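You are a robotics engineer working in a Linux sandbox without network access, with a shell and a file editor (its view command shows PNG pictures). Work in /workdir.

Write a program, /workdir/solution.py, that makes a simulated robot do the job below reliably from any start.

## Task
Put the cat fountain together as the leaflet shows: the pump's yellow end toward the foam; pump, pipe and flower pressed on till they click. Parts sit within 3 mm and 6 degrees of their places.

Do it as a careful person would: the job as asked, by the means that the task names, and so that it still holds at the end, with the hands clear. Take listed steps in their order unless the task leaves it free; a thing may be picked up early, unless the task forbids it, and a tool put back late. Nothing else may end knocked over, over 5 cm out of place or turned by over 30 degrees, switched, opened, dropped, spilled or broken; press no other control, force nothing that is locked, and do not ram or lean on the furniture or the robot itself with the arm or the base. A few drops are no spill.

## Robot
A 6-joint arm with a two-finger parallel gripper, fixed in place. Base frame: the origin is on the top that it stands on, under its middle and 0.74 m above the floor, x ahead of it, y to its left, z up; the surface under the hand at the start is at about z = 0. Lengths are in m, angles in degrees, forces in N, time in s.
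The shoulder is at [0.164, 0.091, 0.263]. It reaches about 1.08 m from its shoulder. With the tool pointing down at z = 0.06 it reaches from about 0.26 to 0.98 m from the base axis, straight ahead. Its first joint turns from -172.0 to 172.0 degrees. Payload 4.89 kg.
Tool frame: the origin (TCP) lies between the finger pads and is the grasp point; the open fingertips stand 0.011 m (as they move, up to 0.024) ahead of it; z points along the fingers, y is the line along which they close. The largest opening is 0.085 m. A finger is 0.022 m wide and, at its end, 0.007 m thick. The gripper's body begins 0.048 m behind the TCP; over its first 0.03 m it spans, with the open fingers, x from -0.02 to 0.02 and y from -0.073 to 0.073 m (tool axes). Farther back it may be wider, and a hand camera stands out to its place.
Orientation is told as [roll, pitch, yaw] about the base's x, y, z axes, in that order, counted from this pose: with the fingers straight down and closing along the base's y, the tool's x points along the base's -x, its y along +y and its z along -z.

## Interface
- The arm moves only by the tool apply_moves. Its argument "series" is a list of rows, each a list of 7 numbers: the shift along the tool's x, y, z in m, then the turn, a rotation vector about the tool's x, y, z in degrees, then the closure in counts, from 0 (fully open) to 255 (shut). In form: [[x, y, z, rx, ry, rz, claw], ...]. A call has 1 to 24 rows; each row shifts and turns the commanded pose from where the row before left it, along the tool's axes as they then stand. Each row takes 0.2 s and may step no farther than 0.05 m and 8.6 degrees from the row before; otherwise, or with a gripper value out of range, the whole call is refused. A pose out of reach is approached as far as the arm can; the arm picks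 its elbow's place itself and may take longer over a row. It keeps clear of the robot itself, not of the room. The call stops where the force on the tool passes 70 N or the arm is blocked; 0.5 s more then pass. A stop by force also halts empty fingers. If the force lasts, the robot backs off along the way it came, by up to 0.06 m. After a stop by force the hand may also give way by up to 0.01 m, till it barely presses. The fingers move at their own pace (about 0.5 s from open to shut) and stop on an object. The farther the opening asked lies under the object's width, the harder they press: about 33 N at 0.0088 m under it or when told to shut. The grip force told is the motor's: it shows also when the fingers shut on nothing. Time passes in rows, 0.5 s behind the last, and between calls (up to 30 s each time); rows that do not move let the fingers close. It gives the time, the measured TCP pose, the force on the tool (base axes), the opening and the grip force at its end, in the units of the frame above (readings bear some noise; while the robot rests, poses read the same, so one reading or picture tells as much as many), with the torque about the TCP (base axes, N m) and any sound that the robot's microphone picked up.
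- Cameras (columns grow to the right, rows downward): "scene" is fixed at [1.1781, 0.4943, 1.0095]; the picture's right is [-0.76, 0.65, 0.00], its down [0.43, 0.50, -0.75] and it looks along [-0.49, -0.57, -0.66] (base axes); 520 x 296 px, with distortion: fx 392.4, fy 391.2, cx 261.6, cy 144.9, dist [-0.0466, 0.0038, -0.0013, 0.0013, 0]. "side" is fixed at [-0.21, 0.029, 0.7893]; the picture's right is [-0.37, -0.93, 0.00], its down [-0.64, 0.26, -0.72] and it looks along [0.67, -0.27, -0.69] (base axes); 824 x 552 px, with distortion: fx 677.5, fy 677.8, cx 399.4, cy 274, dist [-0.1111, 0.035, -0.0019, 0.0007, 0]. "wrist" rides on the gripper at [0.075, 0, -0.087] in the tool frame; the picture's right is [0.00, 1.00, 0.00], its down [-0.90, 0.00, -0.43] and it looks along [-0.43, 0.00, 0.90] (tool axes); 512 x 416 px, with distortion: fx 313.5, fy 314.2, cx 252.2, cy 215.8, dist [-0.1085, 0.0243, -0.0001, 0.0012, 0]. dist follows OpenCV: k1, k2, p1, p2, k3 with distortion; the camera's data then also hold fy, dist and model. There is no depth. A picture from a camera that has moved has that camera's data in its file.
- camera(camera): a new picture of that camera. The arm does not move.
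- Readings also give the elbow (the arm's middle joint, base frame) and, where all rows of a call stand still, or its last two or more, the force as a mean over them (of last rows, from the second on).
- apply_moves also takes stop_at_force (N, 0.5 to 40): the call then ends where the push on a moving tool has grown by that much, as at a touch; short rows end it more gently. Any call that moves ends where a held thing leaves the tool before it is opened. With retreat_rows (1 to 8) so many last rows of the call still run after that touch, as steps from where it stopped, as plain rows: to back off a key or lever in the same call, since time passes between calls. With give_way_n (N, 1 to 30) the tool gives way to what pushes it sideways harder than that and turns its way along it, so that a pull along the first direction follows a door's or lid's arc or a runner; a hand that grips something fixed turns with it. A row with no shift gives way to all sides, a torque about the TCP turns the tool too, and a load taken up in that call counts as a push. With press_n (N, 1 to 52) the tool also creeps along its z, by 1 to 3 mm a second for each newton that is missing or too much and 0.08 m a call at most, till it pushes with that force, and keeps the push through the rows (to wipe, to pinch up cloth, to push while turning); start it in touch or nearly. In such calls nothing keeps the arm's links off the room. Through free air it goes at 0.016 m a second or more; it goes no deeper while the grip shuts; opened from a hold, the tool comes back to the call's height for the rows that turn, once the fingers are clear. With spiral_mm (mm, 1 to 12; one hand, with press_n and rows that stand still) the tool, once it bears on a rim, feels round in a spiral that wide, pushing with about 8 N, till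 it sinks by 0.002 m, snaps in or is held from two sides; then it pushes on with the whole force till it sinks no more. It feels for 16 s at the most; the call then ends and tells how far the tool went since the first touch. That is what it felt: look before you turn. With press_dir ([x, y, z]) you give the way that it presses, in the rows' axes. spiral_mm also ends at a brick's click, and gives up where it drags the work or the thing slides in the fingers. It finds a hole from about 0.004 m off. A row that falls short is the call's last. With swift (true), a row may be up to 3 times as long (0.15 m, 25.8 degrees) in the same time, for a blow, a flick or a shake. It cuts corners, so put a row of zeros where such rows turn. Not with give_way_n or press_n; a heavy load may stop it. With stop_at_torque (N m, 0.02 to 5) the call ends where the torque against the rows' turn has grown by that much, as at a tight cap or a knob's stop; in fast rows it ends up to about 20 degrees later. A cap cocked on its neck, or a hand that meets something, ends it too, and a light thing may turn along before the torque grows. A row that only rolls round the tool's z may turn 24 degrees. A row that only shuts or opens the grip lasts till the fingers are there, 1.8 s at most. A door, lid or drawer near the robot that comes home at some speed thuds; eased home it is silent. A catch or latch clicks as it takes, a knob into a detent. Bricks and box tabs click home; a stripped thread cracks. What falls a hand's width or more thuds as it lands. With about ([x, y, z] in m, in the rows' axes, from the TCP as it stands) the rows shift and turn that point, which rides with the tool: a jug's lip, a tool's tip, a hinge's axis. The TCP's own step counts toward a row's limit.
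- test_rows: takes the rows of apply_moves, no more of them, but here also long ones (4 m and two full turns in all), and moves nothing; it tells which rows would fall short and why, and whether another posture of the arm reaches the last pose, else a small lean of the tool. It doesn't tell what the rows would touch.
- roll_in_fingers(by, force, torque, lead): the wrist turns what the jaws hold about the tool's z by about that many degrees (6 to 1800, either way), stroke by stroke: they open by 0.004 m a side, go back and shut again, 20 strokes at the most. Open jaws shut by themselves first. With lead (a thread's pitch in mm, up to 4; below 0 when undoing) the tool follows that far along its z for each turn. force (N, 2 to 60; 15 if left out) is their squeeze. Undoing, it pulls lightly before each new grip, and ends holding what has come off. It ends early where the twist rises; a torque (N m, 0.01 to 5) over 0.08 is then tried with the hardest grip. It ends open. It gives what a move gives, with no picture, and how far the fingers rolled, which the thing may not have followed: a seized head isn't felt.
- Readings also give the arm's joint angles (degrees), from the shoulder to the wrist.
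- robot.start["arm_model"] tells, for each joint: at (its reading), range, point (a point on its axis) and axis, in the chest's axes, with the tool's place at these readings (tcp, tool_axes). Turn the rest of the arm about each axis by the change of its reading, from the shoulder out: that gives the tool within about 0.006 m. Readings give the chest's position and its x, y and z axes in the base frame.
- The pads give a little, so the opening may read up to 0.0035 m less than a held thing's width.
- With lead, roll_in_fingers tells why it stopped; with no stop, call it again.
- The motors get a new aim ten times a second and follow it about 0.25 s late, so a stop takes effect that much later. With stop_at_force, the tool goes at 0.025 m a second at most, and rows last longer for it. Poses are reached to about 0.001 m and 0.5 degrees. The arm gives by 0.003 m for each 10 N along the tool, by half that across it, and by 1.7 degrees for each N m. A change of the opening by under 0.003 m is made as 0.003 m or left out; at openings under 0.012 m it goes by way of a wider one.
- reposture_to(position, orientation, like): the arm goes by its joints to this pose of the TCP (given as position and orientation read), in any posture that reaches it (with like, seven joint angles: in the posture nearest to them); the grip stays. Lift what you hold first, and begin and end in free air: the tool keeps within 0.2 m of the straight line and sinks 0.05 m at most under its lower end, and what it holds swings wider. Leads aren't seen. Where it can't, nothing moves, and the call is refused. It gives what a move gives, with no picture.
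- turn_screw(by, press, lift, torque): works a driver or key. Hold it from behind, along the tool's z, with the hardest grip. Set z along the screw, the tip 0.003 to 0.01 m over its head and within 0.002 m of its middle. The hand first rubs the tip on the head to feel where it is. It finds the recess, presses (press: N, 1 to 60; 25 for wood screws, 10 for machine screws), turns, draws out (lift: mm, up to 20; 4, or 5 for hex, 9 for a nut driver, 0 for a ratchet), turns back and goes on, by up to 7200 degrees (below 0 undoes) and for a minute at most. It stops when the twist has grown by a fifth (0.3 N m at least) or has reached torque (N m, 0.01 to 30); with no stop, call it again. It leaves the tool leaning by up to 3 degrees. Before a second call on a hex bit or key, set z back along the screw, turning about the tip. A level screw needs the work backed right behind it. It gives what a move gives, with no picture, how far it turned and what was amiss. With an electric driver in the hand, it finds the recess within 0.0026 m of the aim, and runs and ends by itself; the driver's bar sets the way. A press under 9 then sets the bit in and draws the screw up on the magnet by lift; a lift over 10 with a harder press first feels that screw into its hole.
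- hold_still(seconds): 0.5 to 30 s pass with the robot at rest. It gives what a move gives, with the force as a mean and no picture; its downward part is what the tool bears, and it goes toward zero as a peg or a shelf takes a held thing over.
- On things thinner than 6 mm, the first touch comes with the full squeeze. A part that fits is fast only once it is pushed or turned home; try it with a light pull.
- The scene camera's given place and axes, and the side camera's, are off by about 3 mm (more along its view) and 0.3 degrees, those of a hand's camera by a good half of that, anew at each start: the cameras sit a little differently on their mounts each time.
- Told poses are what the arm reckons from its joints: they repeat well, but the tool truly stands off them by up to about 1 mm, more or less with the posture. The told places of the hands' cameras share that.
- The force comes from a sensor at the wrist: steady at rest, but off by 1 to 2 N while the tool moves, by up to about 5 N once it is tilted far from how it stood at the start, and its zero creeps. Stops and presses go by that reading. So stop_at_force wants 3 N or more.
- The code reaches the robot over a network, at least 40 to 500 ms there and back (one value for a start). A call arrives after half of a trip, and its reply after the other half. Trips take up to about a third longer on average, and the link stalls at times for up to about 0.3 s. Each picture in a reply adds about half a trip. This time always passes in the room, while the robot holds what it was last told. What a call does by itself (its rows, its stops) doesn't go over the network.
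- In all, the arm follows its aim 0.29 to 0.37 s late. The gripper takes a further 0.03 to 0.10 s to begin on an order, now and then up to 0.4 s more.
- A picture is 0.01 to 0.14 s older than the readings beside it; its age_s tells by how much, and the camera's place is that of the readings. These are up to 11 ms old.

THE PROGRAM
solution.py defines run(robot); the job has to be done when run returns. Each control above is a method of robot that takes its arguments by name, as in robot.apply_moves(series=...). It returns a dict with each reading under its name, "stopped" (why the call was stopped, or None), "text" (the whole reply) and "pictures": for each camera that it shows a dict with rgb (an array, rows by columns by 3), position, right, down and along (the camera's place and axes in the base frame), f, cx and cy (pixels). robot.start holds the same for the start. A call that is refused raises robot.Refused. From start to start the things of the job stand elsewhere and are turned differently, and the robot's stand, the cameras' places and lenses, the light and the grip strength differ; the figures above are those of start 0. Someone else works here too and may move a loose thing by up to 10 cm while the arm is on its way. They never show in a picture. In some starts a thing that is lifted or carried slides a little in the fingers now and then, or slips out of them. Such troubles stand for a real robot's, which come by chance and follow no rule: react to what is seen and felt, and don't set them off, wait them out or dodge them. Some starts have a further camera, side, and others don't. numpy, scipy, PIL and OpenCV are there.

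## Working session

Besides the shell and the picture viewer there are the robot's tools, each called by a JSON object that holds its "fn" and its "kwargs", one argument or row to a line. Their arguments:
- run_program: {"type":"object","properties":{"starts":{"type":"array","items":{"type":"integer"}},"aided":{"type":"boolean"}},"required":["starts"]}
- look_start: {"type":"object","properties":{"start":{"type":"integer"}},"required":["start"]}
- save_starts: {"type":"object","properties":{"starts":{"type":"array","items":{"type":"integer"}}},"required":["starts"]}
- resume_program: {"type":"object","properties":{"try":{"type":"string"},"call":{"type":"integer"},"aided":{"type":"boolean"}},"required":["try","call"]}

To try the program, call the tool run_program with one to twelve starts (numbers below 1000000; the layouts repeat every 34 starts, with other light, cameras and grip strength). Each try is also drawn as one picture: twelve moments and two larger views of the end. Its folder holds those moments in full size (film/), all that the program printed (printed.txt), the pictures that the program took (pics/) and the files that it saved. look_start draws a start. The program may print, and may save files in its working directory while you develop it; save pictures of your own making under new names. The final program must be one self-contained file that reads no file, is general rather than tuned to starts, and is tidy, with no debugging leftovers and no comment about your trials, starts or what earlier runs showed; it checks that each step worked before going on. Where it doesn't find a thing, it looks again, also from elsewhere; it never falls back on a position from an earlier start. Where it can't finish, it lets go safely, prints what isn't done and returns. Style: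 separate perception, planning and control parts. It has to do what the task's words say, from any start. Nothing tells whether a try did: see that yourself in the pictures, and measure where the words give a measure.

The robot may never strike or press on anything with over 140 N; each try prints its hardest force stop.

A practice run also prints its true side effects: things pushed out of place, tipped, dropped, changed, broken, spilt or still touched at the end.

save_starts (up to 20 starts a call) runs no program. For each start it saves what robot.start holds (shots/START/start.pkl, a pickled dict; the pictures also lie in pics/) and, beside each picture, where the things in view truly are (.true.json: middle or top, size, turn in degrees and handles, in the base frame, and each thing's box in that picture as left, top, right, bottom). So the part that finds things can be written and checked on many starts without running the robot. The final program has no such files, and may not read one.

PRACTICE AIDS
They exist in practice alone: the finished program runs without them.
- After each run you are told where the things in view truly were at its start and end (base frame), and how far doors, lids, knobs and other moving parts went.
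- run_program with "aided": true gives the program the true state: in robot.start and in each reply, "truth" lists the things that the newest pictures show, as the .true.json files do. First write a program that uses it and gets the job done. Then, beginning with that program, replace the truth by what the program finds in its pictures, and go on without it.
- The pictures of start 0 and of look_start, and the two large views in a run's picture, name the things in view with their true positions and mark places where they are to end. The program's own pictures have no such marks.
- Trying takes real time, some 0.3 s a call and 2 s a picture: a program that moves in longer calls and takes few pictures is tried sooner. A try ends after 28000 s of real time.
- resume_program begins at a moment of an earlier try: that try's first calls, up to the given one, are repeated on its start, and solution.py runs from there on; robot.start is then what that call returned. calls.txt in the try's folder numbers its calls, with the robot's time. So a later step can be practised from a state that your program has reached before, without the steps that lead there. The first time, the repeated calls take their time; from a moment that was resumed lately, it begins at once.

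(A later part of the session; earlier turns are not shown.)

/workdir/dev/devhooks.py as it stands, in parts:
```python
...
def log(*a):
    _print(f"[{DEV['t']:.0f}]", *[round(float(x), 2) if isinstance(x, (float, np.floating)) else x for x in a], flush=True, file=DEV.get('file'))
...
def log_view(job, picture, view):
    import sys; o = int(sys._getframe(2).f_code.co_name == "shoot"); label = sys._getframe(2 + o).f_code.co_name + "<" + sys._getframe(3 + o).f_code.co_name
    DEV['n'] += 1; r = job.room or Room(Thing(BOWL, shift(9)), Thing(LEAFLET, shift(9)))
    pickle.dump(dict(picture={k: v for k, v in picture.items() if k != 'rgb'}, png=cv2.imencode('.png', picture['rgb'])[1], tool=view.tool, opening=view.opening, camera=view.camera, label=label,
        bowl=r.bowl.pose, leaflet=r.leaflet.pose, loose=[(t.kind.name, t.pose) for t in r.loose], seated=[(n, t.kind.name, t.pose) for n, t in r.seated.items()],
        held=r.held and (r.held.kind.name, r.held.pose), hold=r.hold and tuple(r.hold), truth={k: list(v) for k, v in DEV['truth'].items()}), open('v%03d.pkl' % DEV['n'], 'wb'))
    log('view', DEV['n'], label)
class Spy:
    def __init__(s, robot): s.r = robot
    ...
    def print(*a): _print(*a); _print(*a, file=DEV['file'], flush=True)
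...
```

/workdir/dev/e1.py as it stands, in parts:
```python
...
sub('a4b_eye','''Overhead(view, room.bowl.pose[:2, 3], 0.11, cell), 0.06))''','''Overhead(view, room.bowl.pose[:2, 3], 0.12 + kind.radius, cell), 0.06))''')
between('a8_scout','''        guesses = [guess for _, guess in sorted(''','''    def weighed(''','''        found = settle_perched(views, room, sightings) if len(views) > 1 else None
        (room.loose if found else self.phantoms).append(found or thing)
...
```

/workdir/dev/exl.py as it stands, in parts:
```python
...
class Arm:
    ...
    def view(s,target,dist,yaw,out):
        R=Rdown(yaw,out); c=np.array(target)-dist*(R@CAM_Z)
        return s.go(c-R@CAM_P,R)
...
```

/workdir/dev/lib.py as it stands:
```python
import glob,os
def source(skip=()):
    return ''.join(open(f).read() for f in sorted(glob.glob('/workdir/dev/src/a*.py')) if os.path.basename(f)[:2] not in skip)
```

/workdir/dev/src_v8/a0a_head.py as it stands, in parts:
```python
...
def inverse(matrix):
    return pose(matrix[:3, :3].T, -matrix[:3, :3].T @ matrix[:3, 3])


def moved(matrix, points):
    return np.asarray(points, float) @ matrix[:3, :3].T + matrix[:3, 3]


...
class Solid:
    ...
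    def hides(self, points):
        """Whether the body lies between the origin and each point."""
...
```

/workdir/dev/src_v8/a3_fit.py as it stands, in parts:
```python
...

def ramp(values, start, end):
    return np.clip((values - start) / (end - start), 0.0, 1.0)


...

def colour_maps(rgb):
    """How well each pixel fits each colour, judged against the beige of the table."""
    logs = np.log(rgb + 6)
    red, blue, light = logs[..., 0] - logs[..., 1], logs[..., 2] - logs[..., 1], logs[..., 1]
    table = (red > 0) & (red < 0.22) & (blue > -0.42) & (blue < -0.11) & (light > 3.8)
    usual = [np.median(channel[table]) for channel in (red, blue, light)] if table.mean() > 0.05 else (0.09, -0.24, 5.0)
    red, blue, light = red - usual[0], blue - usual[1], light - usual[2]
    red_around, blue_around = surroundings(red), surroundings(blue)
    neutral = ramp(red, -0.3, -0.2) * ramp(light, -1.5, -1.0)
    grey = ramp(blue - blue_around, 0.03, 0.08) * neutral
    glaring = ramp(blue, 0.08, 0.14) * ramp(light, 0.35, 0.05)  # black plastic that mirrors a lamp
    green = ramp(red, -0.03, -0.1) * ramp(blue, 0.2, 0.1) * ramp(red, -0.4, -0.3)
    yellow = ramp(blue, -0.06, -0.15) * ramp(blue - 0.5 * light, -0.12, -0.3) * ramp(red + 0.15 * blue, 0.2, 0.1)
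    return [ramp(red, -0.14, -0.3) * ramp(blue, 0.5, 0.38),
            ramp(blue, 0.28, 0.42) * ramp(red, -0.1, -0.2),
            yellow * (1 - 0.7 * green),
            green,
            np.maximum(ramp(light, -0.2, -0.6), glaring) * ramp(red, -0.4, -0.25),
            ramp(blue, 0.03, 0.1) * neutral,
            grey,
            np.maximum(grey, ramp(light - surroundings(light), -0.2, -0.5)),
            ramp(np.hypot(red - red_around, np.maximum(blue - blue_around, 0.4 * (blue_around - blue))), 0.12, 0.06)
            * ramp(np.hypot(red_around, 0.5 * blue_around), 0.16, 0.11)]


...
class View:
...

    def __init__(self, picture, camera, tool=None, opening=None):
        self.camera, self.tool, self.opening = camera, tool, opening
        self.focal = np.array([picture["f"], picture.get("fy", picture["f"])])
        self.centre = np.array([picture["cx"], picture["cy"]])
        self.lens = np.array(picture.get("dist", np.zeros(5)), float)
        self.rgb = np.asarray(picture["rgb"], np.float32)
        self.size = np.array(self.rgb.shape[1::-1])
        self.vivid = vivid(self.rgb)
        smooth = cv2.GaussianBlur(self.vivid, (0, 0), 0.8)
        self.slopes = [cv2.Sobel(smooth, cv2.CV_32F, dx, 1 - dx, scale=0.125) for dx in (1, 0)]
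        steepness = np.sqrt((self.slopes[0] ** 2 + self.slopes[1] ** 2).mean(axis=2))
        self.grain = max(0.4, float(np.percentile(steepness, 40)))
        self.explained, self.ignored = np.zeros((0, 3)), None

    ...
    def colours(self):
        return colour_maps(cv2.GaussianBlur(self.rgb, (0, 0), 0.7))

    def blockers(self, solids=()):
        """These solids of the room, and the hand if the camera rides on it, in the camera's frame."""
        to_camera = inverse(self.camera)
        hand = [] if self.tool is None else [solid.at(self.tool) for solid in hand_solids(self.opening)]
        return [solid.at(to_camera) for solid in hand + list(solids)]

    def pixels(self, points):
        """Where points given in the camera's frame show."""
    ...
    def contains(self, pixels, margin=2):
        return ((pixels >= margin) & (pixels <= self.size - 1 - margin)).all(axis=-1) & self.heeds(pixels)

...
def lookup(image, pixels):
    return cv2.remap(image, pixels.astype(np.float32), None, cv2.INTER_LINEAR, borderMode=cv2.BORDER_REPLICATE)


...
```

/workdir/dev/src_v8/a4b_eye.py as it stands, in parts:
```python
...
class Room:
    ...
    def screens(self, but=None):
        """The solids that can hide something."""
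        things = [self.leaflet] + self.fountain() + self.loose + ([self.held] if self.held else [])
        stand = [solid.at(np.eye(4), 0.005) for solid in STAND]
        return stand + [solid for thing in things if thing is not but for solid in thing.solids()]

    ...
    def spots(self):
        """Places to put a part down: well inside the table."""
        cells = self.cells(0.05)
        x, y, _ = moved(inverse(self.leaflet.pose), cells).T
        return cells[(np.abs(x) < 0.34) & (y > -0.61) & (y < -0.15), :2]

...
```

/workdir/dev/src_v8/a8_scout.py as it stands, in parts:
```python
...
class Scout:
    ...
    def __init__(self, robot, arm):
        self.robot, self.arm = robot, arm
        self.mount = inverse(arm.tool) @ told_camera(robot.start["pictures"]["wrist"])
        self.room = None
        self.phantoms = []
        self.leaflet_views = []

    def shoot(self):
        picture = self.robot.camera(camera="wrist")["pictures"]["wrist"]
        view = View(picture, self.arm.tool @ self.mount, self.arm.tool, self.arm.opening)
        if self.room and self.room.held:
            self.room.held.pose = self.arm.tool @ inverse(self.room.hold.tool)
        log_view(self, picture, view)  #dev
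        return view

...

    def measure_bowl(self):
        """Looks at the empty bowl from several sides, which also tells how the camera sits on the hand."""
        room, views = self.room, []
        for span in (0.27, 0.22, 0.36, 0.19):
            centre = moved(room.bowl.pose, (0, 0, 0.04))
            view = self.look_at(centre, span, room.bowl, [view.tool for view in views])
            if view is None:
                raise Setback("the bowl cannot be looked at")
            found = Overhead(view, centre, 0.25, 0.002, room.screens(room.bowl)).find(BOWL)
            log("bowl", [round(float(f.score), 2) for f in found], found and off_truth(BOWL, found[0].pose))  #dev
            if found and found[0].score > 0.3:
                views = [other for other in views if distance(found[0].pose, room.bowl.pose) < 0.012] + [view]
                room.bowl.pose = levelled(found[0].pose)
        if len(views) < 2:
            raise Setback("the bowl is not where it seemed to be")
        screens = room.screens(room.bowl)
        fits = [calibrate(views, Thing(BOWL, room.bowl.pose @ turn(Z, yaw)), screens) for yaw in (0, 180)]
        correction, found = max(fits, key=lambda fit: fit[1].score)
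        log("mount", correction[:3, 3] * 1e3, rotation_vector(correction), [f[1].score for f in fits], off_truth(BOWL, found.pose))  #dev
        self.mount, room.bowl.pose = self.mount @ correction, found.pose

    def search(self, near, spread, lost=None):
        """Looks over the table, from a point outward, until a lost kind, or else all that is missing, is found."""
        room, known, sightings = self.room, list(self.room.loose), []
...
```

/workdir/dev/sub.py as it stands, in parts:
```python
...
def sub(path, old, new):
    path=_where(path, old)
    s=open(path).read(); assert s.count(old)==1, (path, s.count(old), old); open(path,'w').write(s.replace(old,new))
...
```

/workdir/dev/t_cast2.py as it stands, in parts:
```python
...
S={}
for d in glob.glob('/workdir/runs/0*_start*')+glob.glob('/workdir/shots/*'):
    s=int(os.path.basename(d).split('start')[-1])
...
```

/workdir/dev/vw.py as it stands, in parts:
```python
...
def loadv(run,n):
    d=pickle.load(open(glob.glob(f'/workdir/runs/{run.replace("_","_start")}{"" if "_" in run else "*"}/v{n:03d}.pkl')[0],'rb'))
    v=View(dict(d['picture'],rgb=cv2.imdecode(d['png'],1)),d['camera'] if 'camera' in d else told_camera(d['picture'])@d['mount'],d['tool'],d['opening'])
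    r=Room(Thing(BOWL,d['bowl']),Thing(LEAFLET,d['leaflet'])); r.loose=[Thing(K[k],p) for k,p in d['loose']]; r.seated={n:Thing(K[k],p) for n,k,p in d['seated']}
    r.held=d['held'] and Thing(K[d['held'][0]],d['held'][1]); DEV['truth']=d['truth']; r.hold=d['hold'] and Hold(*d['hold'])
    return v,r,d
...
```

View /workdir/dev/a.png

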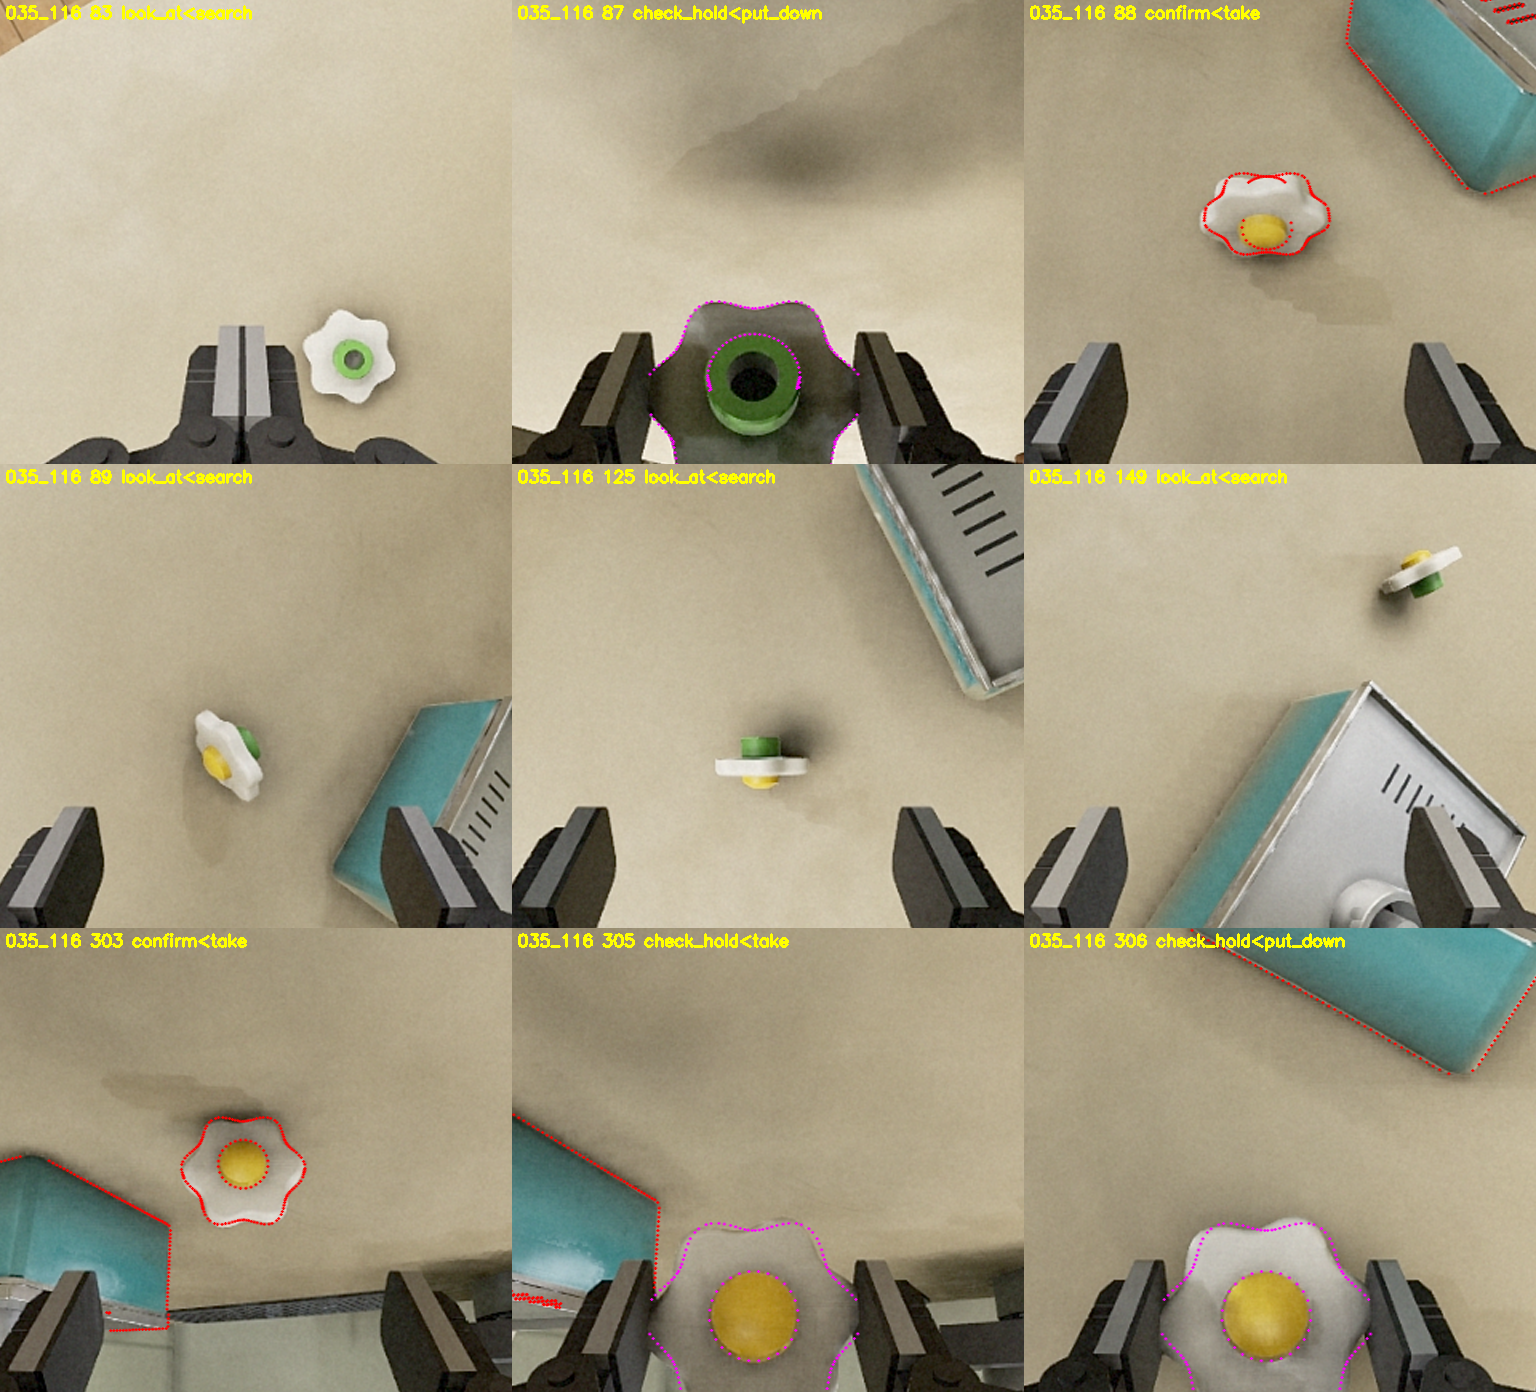

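```bash
cd /workdir/dev; cat sub.py; cat > e.py <<'E'
from sub import *
sub('a3_fit','''def colour_maps(rgb):
    """How well each pixel fits each colour, judged against the beige of the table."""
    logs = np.log(rgb + 6)
    red, blue, light = logs[..., 0] - logs[..., 1], logs[..., 2] - logs[..., 1], logs[..., 1]
    table = (red > 0) & (red < 0.22) & (blue > -0.42) & (blue < -0.11) & (light > 3.8)
    usual = [np.median(channel[table]) for channel in (red, blue, light)] if table.mean() > 0.05 else (0.09, -0.24, 5.0)
''','''def hues(rgb):
    """The logarithms of red over green, of blue over green, and of green."""
    logs = np.log(cv2.GaussianBlur(rgb, (0, 0), 0.7) + 6)
    return logs[..., 0] - logs[..., 1], logs[..., 2] - logs[..., 1], logs[..., 1]


def table_hue(pictures):
    """The commonest hue that is anything like beige: the table's, under the colour cast of these pictures."""
    red, blue, light = np.hstack([np.reshape(hues(rgb), (3, -1)) for rgb in pictures])
    borders = np.linspace(-0.405, 0.405, 82)
    casts = borders[:-1] + 0.005
    counts = np.histogram2d(red - BEIGE[0], blue - BEIGE[1], (borders, borders), weights=light > 3.8)[0]
    likely = ndimage.gaussian_filter(counts, 3.0) * np.exp(-0.5 * np.add.outer(casts ** 2, casts ** 2) / 0.25 ** 2)
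    return BEIGE + casts[list(np.unravel_index(likely.argmax(), likely.shape))]


def colour_maps(rgb, beige):
    """How well each pixel fits each colour, judged against the table, which has about this hue."""
    red, blue, light = hues(rgb)
    table = (np.abs(red - beige[0] - 0.02) < 0.1) & (np.abs(blue - beige[1] + 0.04) < 0.14) & (light > 3.8)
    usual = [np.median(channel[table]) for channel in (red, blue, light)] if table.mean() > 0.05 else (*beige, 5.0)
''')
sub('a3_fit','''def ramp(''','''BEIGE = np.array([0.09, -0.23])


def ramp(''')
sub('a3_fit','''    def __init__(self, picture, camera, tool=None, opening=None):
        self.camera, self.tool, self.opening = camera, tool, opening
''','''    def __init__(self, picture, camera, tool=None, opening=None, beige=None):
        self.camera, self.tool, self.opening, self.beige = camera, tool, opening, beige
''')
sub('a3_fit','''colour_maps(cv2.GaussianBlur(self.rgb, (0, 0), 0.7))''','''colour_maps(self.rgb, table_hue([self.rgb]) if self.beige is None else self.beige)''')
sub('a8_scout','''        self.room = None
''','''        self.room, self.beige = None, None
''')
sub('a8_scout','''self.arm.tool, self.arm.opening)''','''self.arm.tool, self.arm.opening, self.beige)''')
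sub('a8_scout','''        """Looks at the empty bowl from several sides, which also tells how the camera sits on the hand."""''','''        """Looks at the empty bowl from several sides, which also tells the camera's place and colour cast."""''')
sub('a8_scout','''        self.mount, room.bowl.pose = self.mount @ correction, found.pose
''','''        self.mount, room.bowl.pose = self.mount @ correction, found.pose
        self.beige = table_hue([view.rgb for view in views])
        log("beige", self.beige)  #dev
''')
E
python3 e.py
sed -i "s/d\['tool'\],d\['opening'\])$/d['tool'],d['opening'],d.get('beige'))/" vw.py
sed -i "s/camera=view.camera, label=label,/camera=view.camera, beige=view.beige, label=label,/" devhooks.py
cat > t_cast3.py <<'E'
from vw import *
import os
seen=set(); E=[]
CASTS=[(0,0),(-.2,.1),(.2,-.1),(0,.2),(0,-.2),(.15,.15),(-.15,-.15)]
for d in sorted(glob.glob('/workdir/runs/0*_start*'),reverse=True):
    run=os.path.basename(d).replace('start',''); s=run.split('_')[1]
    fs=sorted(glob.glob(d+'/v*.pkl'))
    if s in seen or len(fs)<12: continue
    out=[]
    try:
      V=[loadv(run,n) for n in range(1,5)]
      if not all('measure_bowl' in x[2]['label'] for x in V): continue
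      for n in np.unique(np.linspace(1,min(len(fs),60),14).astype(int)):
        v,r,dd=loadv(run,n)
        cells=r.cells(0.015); x,y,_=moved(inverse(r.leaflet.pose),cells).T
        cells=cells[(np.abs(x)<0.4)&(y>-0.6)&(y<-0.12)]
        seenp=moved(inverse(v.camera),cells); px=v.pixels(seenp)
        ok=v.contains(px,5)&(seenp[:,2]>0)&~np.any([q.hides(seenp) for q in v.blockers(r.screens())],axis=0)
        if ok.sum()<60: continue
        out.append([np.median(lookup(c,px[None,ok])) for c in hues(v.rgb)[:2]])
    except Exception as e: continue
    if not out: continue
    seen.add(s); t=np.median(out,0)
    e=[table_hue([np.clip(x[0].rgb*np.exp([c[0],0,c[1]]).astype(np.float32),0,255) for x in V])-t-c for c in (CASTS[:1]*7 if s=='119' else CASTS)]
    E.append(e)
    if np.abs(e).max()>0.05: print(run,t,np.array(e).ravel())
E=np.array(E); print(len(E)); print(E.mean(0).ravel(),E.std(0).ravel())
E
time python3 t_cast3.py
```

```text
import glob
def _where(path, text):
    first='/workdir/dev/src/'+path+'.py'
    hits=[f for f in sorted(glob.glob('/workdir/dev/src/a*.py')) if text in open(f).read()]
    assert hits, ('not found', text)
    if first in hits: return first
    assert len(hits)==1, (hits, text)
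    return hits[0]
def sub(path, old, new):
    path=_where(path, old)
    s=open(path).read(); assert s.count(old)==1, (path, s.count(old), old); open(path,'w').write(s.replace(old,new))
def between(path, start, end, new):
    path=_where(path, start)
    s=open(path).read(); a=s.index(start); b=s.index(end,a) if end else len(s); open(path,'w').write(s[:a]+new+s[b:])
035_118 [ 0.05 -0.18] [-0.03  0.07  0.02 -0.03 -0.05  0.08  0.01 -0.03 -0.03  0.09 -0.03  0.06 -0.02  0.08]
035_117 [ 0.14 -0.3 ] [-0.06  0.14  0.04 -0.04 -0.07  0.15  0.02 -0.05 -0.06  0.16 -0.07  0.13 -0.05  0.15]
035_116 [ 0.08 -0.22] [ 0.02 -0.04  0.03 -0.05  0.01 -0.03  0.02 -0.06 -0.05  0.14  0.01 -0.05  0.03 -0.03]
035_115 [ 0.04 -0.21] [-0.04  0.1   0.02 -0.01 -0.05  0.11  0.01 -0.02 -0.04  0.11  0.   -0.01 -0.03  0.11]
035_114 [ 0.08 -0.19] [-0.02  0.06 -0.01  0.05 -0.03  0.06 -0.02  0.05 -0.02  0.07 -0.03  0.05 -0.02  0.07]
035_113 [ 0.13 -0.25] [-0.05  0.1   0.02 -0.02 -0.11  0.11  0.01 -0.03 -0.05  0.11 -0.   -0.02 -0.04  0.11]
035_112 [ 0.06 -0.15] [-0.01  0.05  0.04 -0.04  0.01 -0.02  0.02 -0.04 -0.01  0.06  0.01 -0.04 -0.    0.06]
035_111 [ 0.01 -0.16] [-0.01  0.07  0.02 -0.04  0.   -0.02  0.01 -0.05 -0.02  0.08  0.   -0.04 -0.01  0.08]
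035_110 [ 0.04 -0.23] [ 0.01 -0.01  0.02 -0.01 -0.01  0.01 -0.03  0.04 -0.04  0.13  0.   -0.02 -0.03  0.13]
035_109 [ 0.08 -0.27] [-0.03  0.1  -0.02  0.09 -0.05  0.11 -0.03  0.09 -0.03  0.11 -0.04  0.09 -0.03  0.11]
035_108 [ 0.13 -0.31] [-0.    0.01  0.02 -0.01 -0.06  0.09 -0.   -0.01 -0.06  0.12 -0.01 -0.    0.01  0.02]
034_107 [ 0.07 -0.17] [-0.02  0.04  0.01 -0.01 -0.01  0.   -0.02  0.02 -0.02  0.06 -0.   -0.02 -0.01  0.05]
034_106 [ 0.08 -0.21] [-0.03  0.09 -0.02  0.08 -0.02  0.03 -0.03  0.08 -0.03  0.11 -0.02  0.02 -0.02  0.1 ]
034_105 [ 0.1 -0.3] [-0.03  0.09 -0.02  0.08 -0.2   0.1  -0.03  0.07 -0.03  0.1   0.02 -0.05 -0.02  0.1 ]
034_103 [ 0.06 -0.21] [-0.02  0.07  0.04 -0.06 -0.03  0.08  0.03 -0.07 -0.02  0.09  0.02 -0.06 -0.01  0.08]
034_102 [ 0.07 -0.21] [-0.04  0.07  0.02 -0.04 -0.05  0.07  0.01 -0.05 -0.04  0.08 -0.04  0.05 -0.03  0.08]
033_95 [ 0.15 -0.31] [ 0.   -0.01  0.02 -0.03 -0.08  0.1   0.01 -0.03 -0.07  0.11 -0.01 -0.02 -0.06  0.1 ]
033_94 [ 0.08 -0.23] [-0.02  0.08 -0.01  0.07 -0.04  0.08 -0.02  0.06 -0.02  0.09 -0.03  0.07 -0.02  0.09]
033_93 [ 0.11 -0.2 ] [-0.05  0.09 -0.04  0.08 -0.06  0.09 -0.05  0.07 -0.05  0.1  -0.06  0.08 -0.04  0.1 ]
033_92 [ 0.06 -0.16] [-0.04  0.09  0.03 -0.02 -0.01  0.01  0.01 -0.03 -0.04  0.1  -0.   -0.02 -0.03  0.09]
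032_91 [ 0.16 -0.29] [-0.06  0.11 -0.05  0.11 -0.07  0.11 -0.06  0.1  -0.06  0.12 -0.07  0.1  -0.05  0.12]
031_89 [ 0.08 -0.21] [ 0.   -0.01  0.01 -0.02 -0.05  0.07  0.   -0.03 -0.04  0.08 -0.01 -0.02 -0.03  0.07]
031_88 [ 0.11 -0.29] [-0.07  0.14  0.02 -0.03 -0.08  0.14  0.   -0.03 -0.07  0.15 -0.08  0.13 -0.06  0.15]
031_87 [ 0.06 -0.19] [ 0.01 -0.04  0.03 -0.05  0.   -0.03  0.02 -0.06  0.01 -0.02  0.01 -0.05  0.02 -0.03]
029_77 [ 0.13 -0.25] [ 0.01 -0.02  0.02 -0.03 -0.05  0.06  0.01 -0.04 -0.04  0.07  0.   -0.03  0.01  0.  ]
027_85 [ 0.05 -0.18] [-0.01  0.05 -0.01  0.05 -0.01 -0.01 -0.02  0.04 -0.01  0.06  0.   -0.04 -0.01  0.06]
027_84 [ 0.05 -0.15] [-0.01  0.05 -0.01  0.05  0.01 -0.04 -0.01  0.   -0.01  0.06  0.02 -0.07 -0.01  0.06]
027_83 [ 0.14 -0.3 ] [-0.05  0.13 -0.04  0.12 -0.07  0.12 -0.05  0.12 -0.05  0.14 -0.06  0.11 -0.04  0.14]
027_81 [ 0.08 -0.24] [-0.04  0.08  0.01 -0.01 -0.05  0.09  0.   -0.02 -0.04  0.1  -0.04  0.07 -0.03  0.09]
027_80 [ 0.14 -0.26] [-0.06  0.12 -0.05  0.12 -0.17  0.13 -0.06  0.11 -0.06  0.14 -0.01  0.   -0.06  0.13]
027_76 [ 0.12 -0.26] [-0.08  0.15 -0.07  0.14 -0.18  0.16 -0.08  0.13 -0.08  0.16 -0.06  0.07 -0.07  0.15]
027_75 [ 0.06 -0.21] [-0.03  0.07 -0.02  0.06 -0.04  0.07 -0.03  0.06 -0.03  0.08 -0.04  0.06 -0.02  0.08]
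027_74 [ 0.07 -0.28] [-0.03  0.08  0.02 -0.01 -0.04  0.09  0.01 -0.01 -0.03  0.1  -0.03  0.06 -0.02  0.09]
026_73 [ 0.15 -0.31] [-0.   -0.    0.02 -0.01 -0.01  0.01  0.01 -0.02 -0.06  0.1  -0.01 -0.01  0.01  0.01]
025_68 [ 0.14 -0.33] [-0.05  0.09  0.02 -0.02 -0.06  0.09  0.01 -0.03 -0.05  0.11 -0.06  0.08 -0.04  0.1 ]
025_61 [ 0.05 -0.17] [ 0.   -0.    0.01 -0.01 -0.01 -0.   -0.01 -0.02 -0.03  0.08 -0.01 -0.02  0.01  0.01]
023_72 [ 0.13 -0.26] [-0.03  0.06 -0.02  0.05 -0.04  0.07 -0.03  0.05 -0.03  0.07 -0.04  0.05 -0.03  0.07]
023_67 [ 0.09 -0.24] [-0.02  0.09 -0.01  0.08 -0.05  0.09 -0.02  0.07 -0.02  0.1  -0.03  0.07 -0.02  0.1 ]
023_66 [ 0.04 -0.19] [ 0.    0.01  0.02 -0.03 -0.02  0.04  0.01 -0.04 -0.01  0.05  0.   -0.02  0.    0.04]
023_65 [ 0.14 -0.3 ] [-0.07  0.13  0.02 -0.03 -0.09  0.13  0.01 -0.04 -0.07  0.14  0.   -0.04 -0.06  0.14]
023_64 [ 0.08 -0.2 ] [-0.02  0.05  0.01 -0.   -0.04  0.07 -0.   -0.01 -0.03  0.08 -0.01 -0.   -0.02  0.07]
023_63 [ 0.1 -0.3] [-0.03  0.13  0.06 -0.06 -0.09  0.14  0.05 -0.06 -0.03  0.14 -0.05  0.12 -0.02  0.14]
023_62 [ 0.1  -0.23] [ 0.01 -0.02  0.03 -0.03 -0.05  0.09  0.02 -0.04 -0.04  0.09  0.   -0.03  0.02  0.  ]
022_60 [ 0.05 -0.19] [-0.03  0.08 -0.02  0.08 -0.04  0.09 -0.03  0.07 -0.03  0.1  -0.03  0.07 -0.02  0.09]
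022_58 [ 0.12 -0.28] [-0.06  0.11  0.03 -0.02 -0.07  0.12  0.02 -0.03 -0.06  0.13 -0.06  0.1  -0.05  0.12]
55
[-0.02  0.05  0.01  0.01 -0.04  0.06 -0.   -0.   -0.03  0.08 -0.02  0.01 -0.02  0.07] [0.03 0.06 0.03 0.05 0.05 0.06 0.03 0.05 0.02 0.05 0.03 0.06 0.03 0.05]
real	0m48.286s
user	0m46.523s
sys	0m1.847s
```

```bash
cd /workdir/dev; cat > t_cast3.py <<'E'
from vw import *
import os
seen=set(); E=[]
def med(rgbs):
    red,blue,light=np.hstack([np.reshape(hues(x),(3,-1)) for x in rgbs]); m=(light>3.8)&(red>-0.25)
    return np.array([np.median(red[m]),np.median(blue[m])])
def geo(V,r):
    pts=np.c_[r.spots(),np.zeros(len(r.spots()))]; o=[]
    for v in V:
        p=moved(inverse(v.camera),pts); px=v.pixels(p); ok=v.contains(px)&~np.any([q.hides(p) for q in v.blockers(r.screens())],axis=0)
        if ok.any(): o.append(np.vstack([lookup(c,px[None,ok]) for c in hues(v.rgb)[:2]]))
    return np.median(np.hstack(o),axis=1)
for d in sorted(glob.glob('/workdir/runs/0*_start*'),reverse=True):
    run=os.path.basename(d).replace('start',''); s=run.split('_')[1]
    fs=sorted(glob.glob(d+'/v*.pkl'))
    if s in seen or len(fs)<12: continue
    out=[]
    try:
      V=[loadv(run,n) for n in range(1,5)]
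      if not all('measure_bowl' in x[2]['label'] for x in V): continue
      for n in np.unique(np.linspace(5,min(len(fs),60),24).astype(int)):
        v,r,dd=loadv(run,n)
        cells=r.cells(0.015); x,y,_=moved(inverse(r.leaflet.pose),cells).T
        cells=cells[(np.abs(x)<0.4)&(y>-0.6)&(y<-0.12)]
        seenp=moved(inverse(v.camera),cells); px=v.pixels(seenp)
        ok=v.contains(px,5)&(seenp[:,2]>0)&~np.any([q.hides(seenp) for q in v.blockers(r.screens())],axis=0)
        if ok.sum()<60: continue
        out.append([np.median(lookup(c,px[None,ok])) for c in hues(v.rgb)[:2]])
    except Exception as e: continue
    if not out: continue
    seen.add(s); t=np.median(out,0)
    e=[med([x[0].rgb for x in V])-t, geo([x[0] for x in V],V[3][1])-t, np.array([.09,-.23])-t]
    E.append(e)
    if np.abs(e[:2]).max()>0.05: print(run,t,np.array(e).ravel())
E=np.array(E); print(len(E)); np.set_printoptions(precision=3); print(E.mean(0).ravel(),E.std(0).ravel())
E
time python3 t_cast3.py
```

```text
035_118 [ 0.06 -0.18] [-0.03  0.06 -0.02  0.04  0.03 -0.05]
035_117 [ 0.14 -0.28] [-0.04  0.06 -0.04  0.05 -0.05  0.05]
035_115 [ 0.04 -0.21] [-0.03  0.07 -0.01  0.03  0.05 -0.02]
035_114 [ 0.08 -0.19] [-0.02  0.05 -0.02  0.03  0.01 -0.04]
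035_113 [ 0.13 -0.26] [-0.03  0.08 -0.02  0.03 -0.04  0.03]
035_110 [ 0.03 -0.22] [-0.02  0.08 -0.02  0.05  0.06 -0.01]
035_109 [ 0.08 -0.28] [-0.03  0.09 -0.03  0.07  0.01  0.05]
035_108 [ 0.13 -0.31] [-0.04  0.06 -0.01  0.02 -0.04  0.08]
034_107 [ 0.08 -0.19] [-0.03  0.06 -0.01  0.02  0.01 -0.04]
034_106 [ 0.09 -0.22] [-0.03  0.08 -0.02  0.06  0.   -0.01]
034_105 [ 0.1 -0.3] [-0.02  0.06 -0.01  0.03 -0.01  0.07]
033_94 [ 0.08 -0.23] [-0.01  0.05 -0.01  0.05  0.01 -0.  ]
033_93 [ 0.1 -0.2] [-0.04  0.08 -0.03  0.05 -0.01 -0.03]
033_92 [ 0.06 -0.16] [-0.04  0.07 -0.02  0.04  0.03 -0.07]
032_91 [ 0.16 -0.29] [-0.05  0.1  -0.04  0.08 -0.07  0.06]
031_89 [ 0.08 -0.23] [-0.03  0.06 -0.01  0.02  0.01  0.  ]
031_88 [ 0.11 -0.31] [-0.06  0.13 -0.05  0.08 -0.02  0.08]
030_86 [ 0.04 -0.25] [-0.02  0.05 -0.03  0.07  0.05  0.02]
027_85 [ 0.05 -0.18] [-0.01  0.05 -0.01  0.04  0.04 -0.05]
027_84 [ 0.06 -0.18] [-0.02  0.07 -0.02  0.07  0.03 -0.05]
027_83 [ 0.15 -0.3 ] [-0.05  0.1  -0.04  0.07 -0.06  0.07]
027_81 [ 0.08 -0.24] [-0.03  0.07 -0.01  0.02  0.01  0.01]
027_80 [ 0.14 -0.26] [-0.05  0.09 -0.02  0.04 -0.05  0.03]
027_78 [ 0.1  -0.24] [-0.03  0.07 -0.03  0.08 -0.01  0.01]
027_76 [ 0.12 -0.24] [-0.06  0.11 -0.05  0.08 -0.03  0.01]
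027_75 [ 0.06 -0.23] [-0.02  0.08 -0.02  0.06  0.03 -0.  ]
027_74 [ 0.07 -0.28] [-0.03  0.06 -0.01  0.02  0.02  0.05]
026_73 [ 0.16 -0.32] [-0.05  0.05 -0.02  0.01 -0.07  0.09]
025_68 [ 0.14 -0.33] [-0.04  0.05 -0.01  0.02 -0.05  0.1 ]
025_61 [ 0.05 -0.18] [-0.02  0.06 -0.   -0.    0.04 -0.05]
023_72 [ 0.13 -0.26] [-0.03  0.06 -0.02  0.04 -0.04  0.03]
023_67 [ 0.09 -0.22] [-0.02  0.06 -0.01  0.03 -0.   -0.01]
023_65 [ 0.14 -0.31] [-0.06  0.1  -0.01  0.02 -0.05  0.08]
023_63 [ 0.11 -0.3 ] [-0.03  0.08 -0.02  0.07 -0.02  0.07]
022_60 [ 0.05 -0.18] [-0.02  0.05 -0.02  0.06  0.04 -0.05]
022_58 [ 0.13 -0.27] [-0.05  0.07 -0.03  0.04 -0.04  0.04]
55
[-0.028  0.059 -0.017  0.035  0.006  0.004] [0.014 0.025 0.012 0.024 0.045 0.049]
real	0m48.898s
user	0m47.785s
sys	0m0.616s
```

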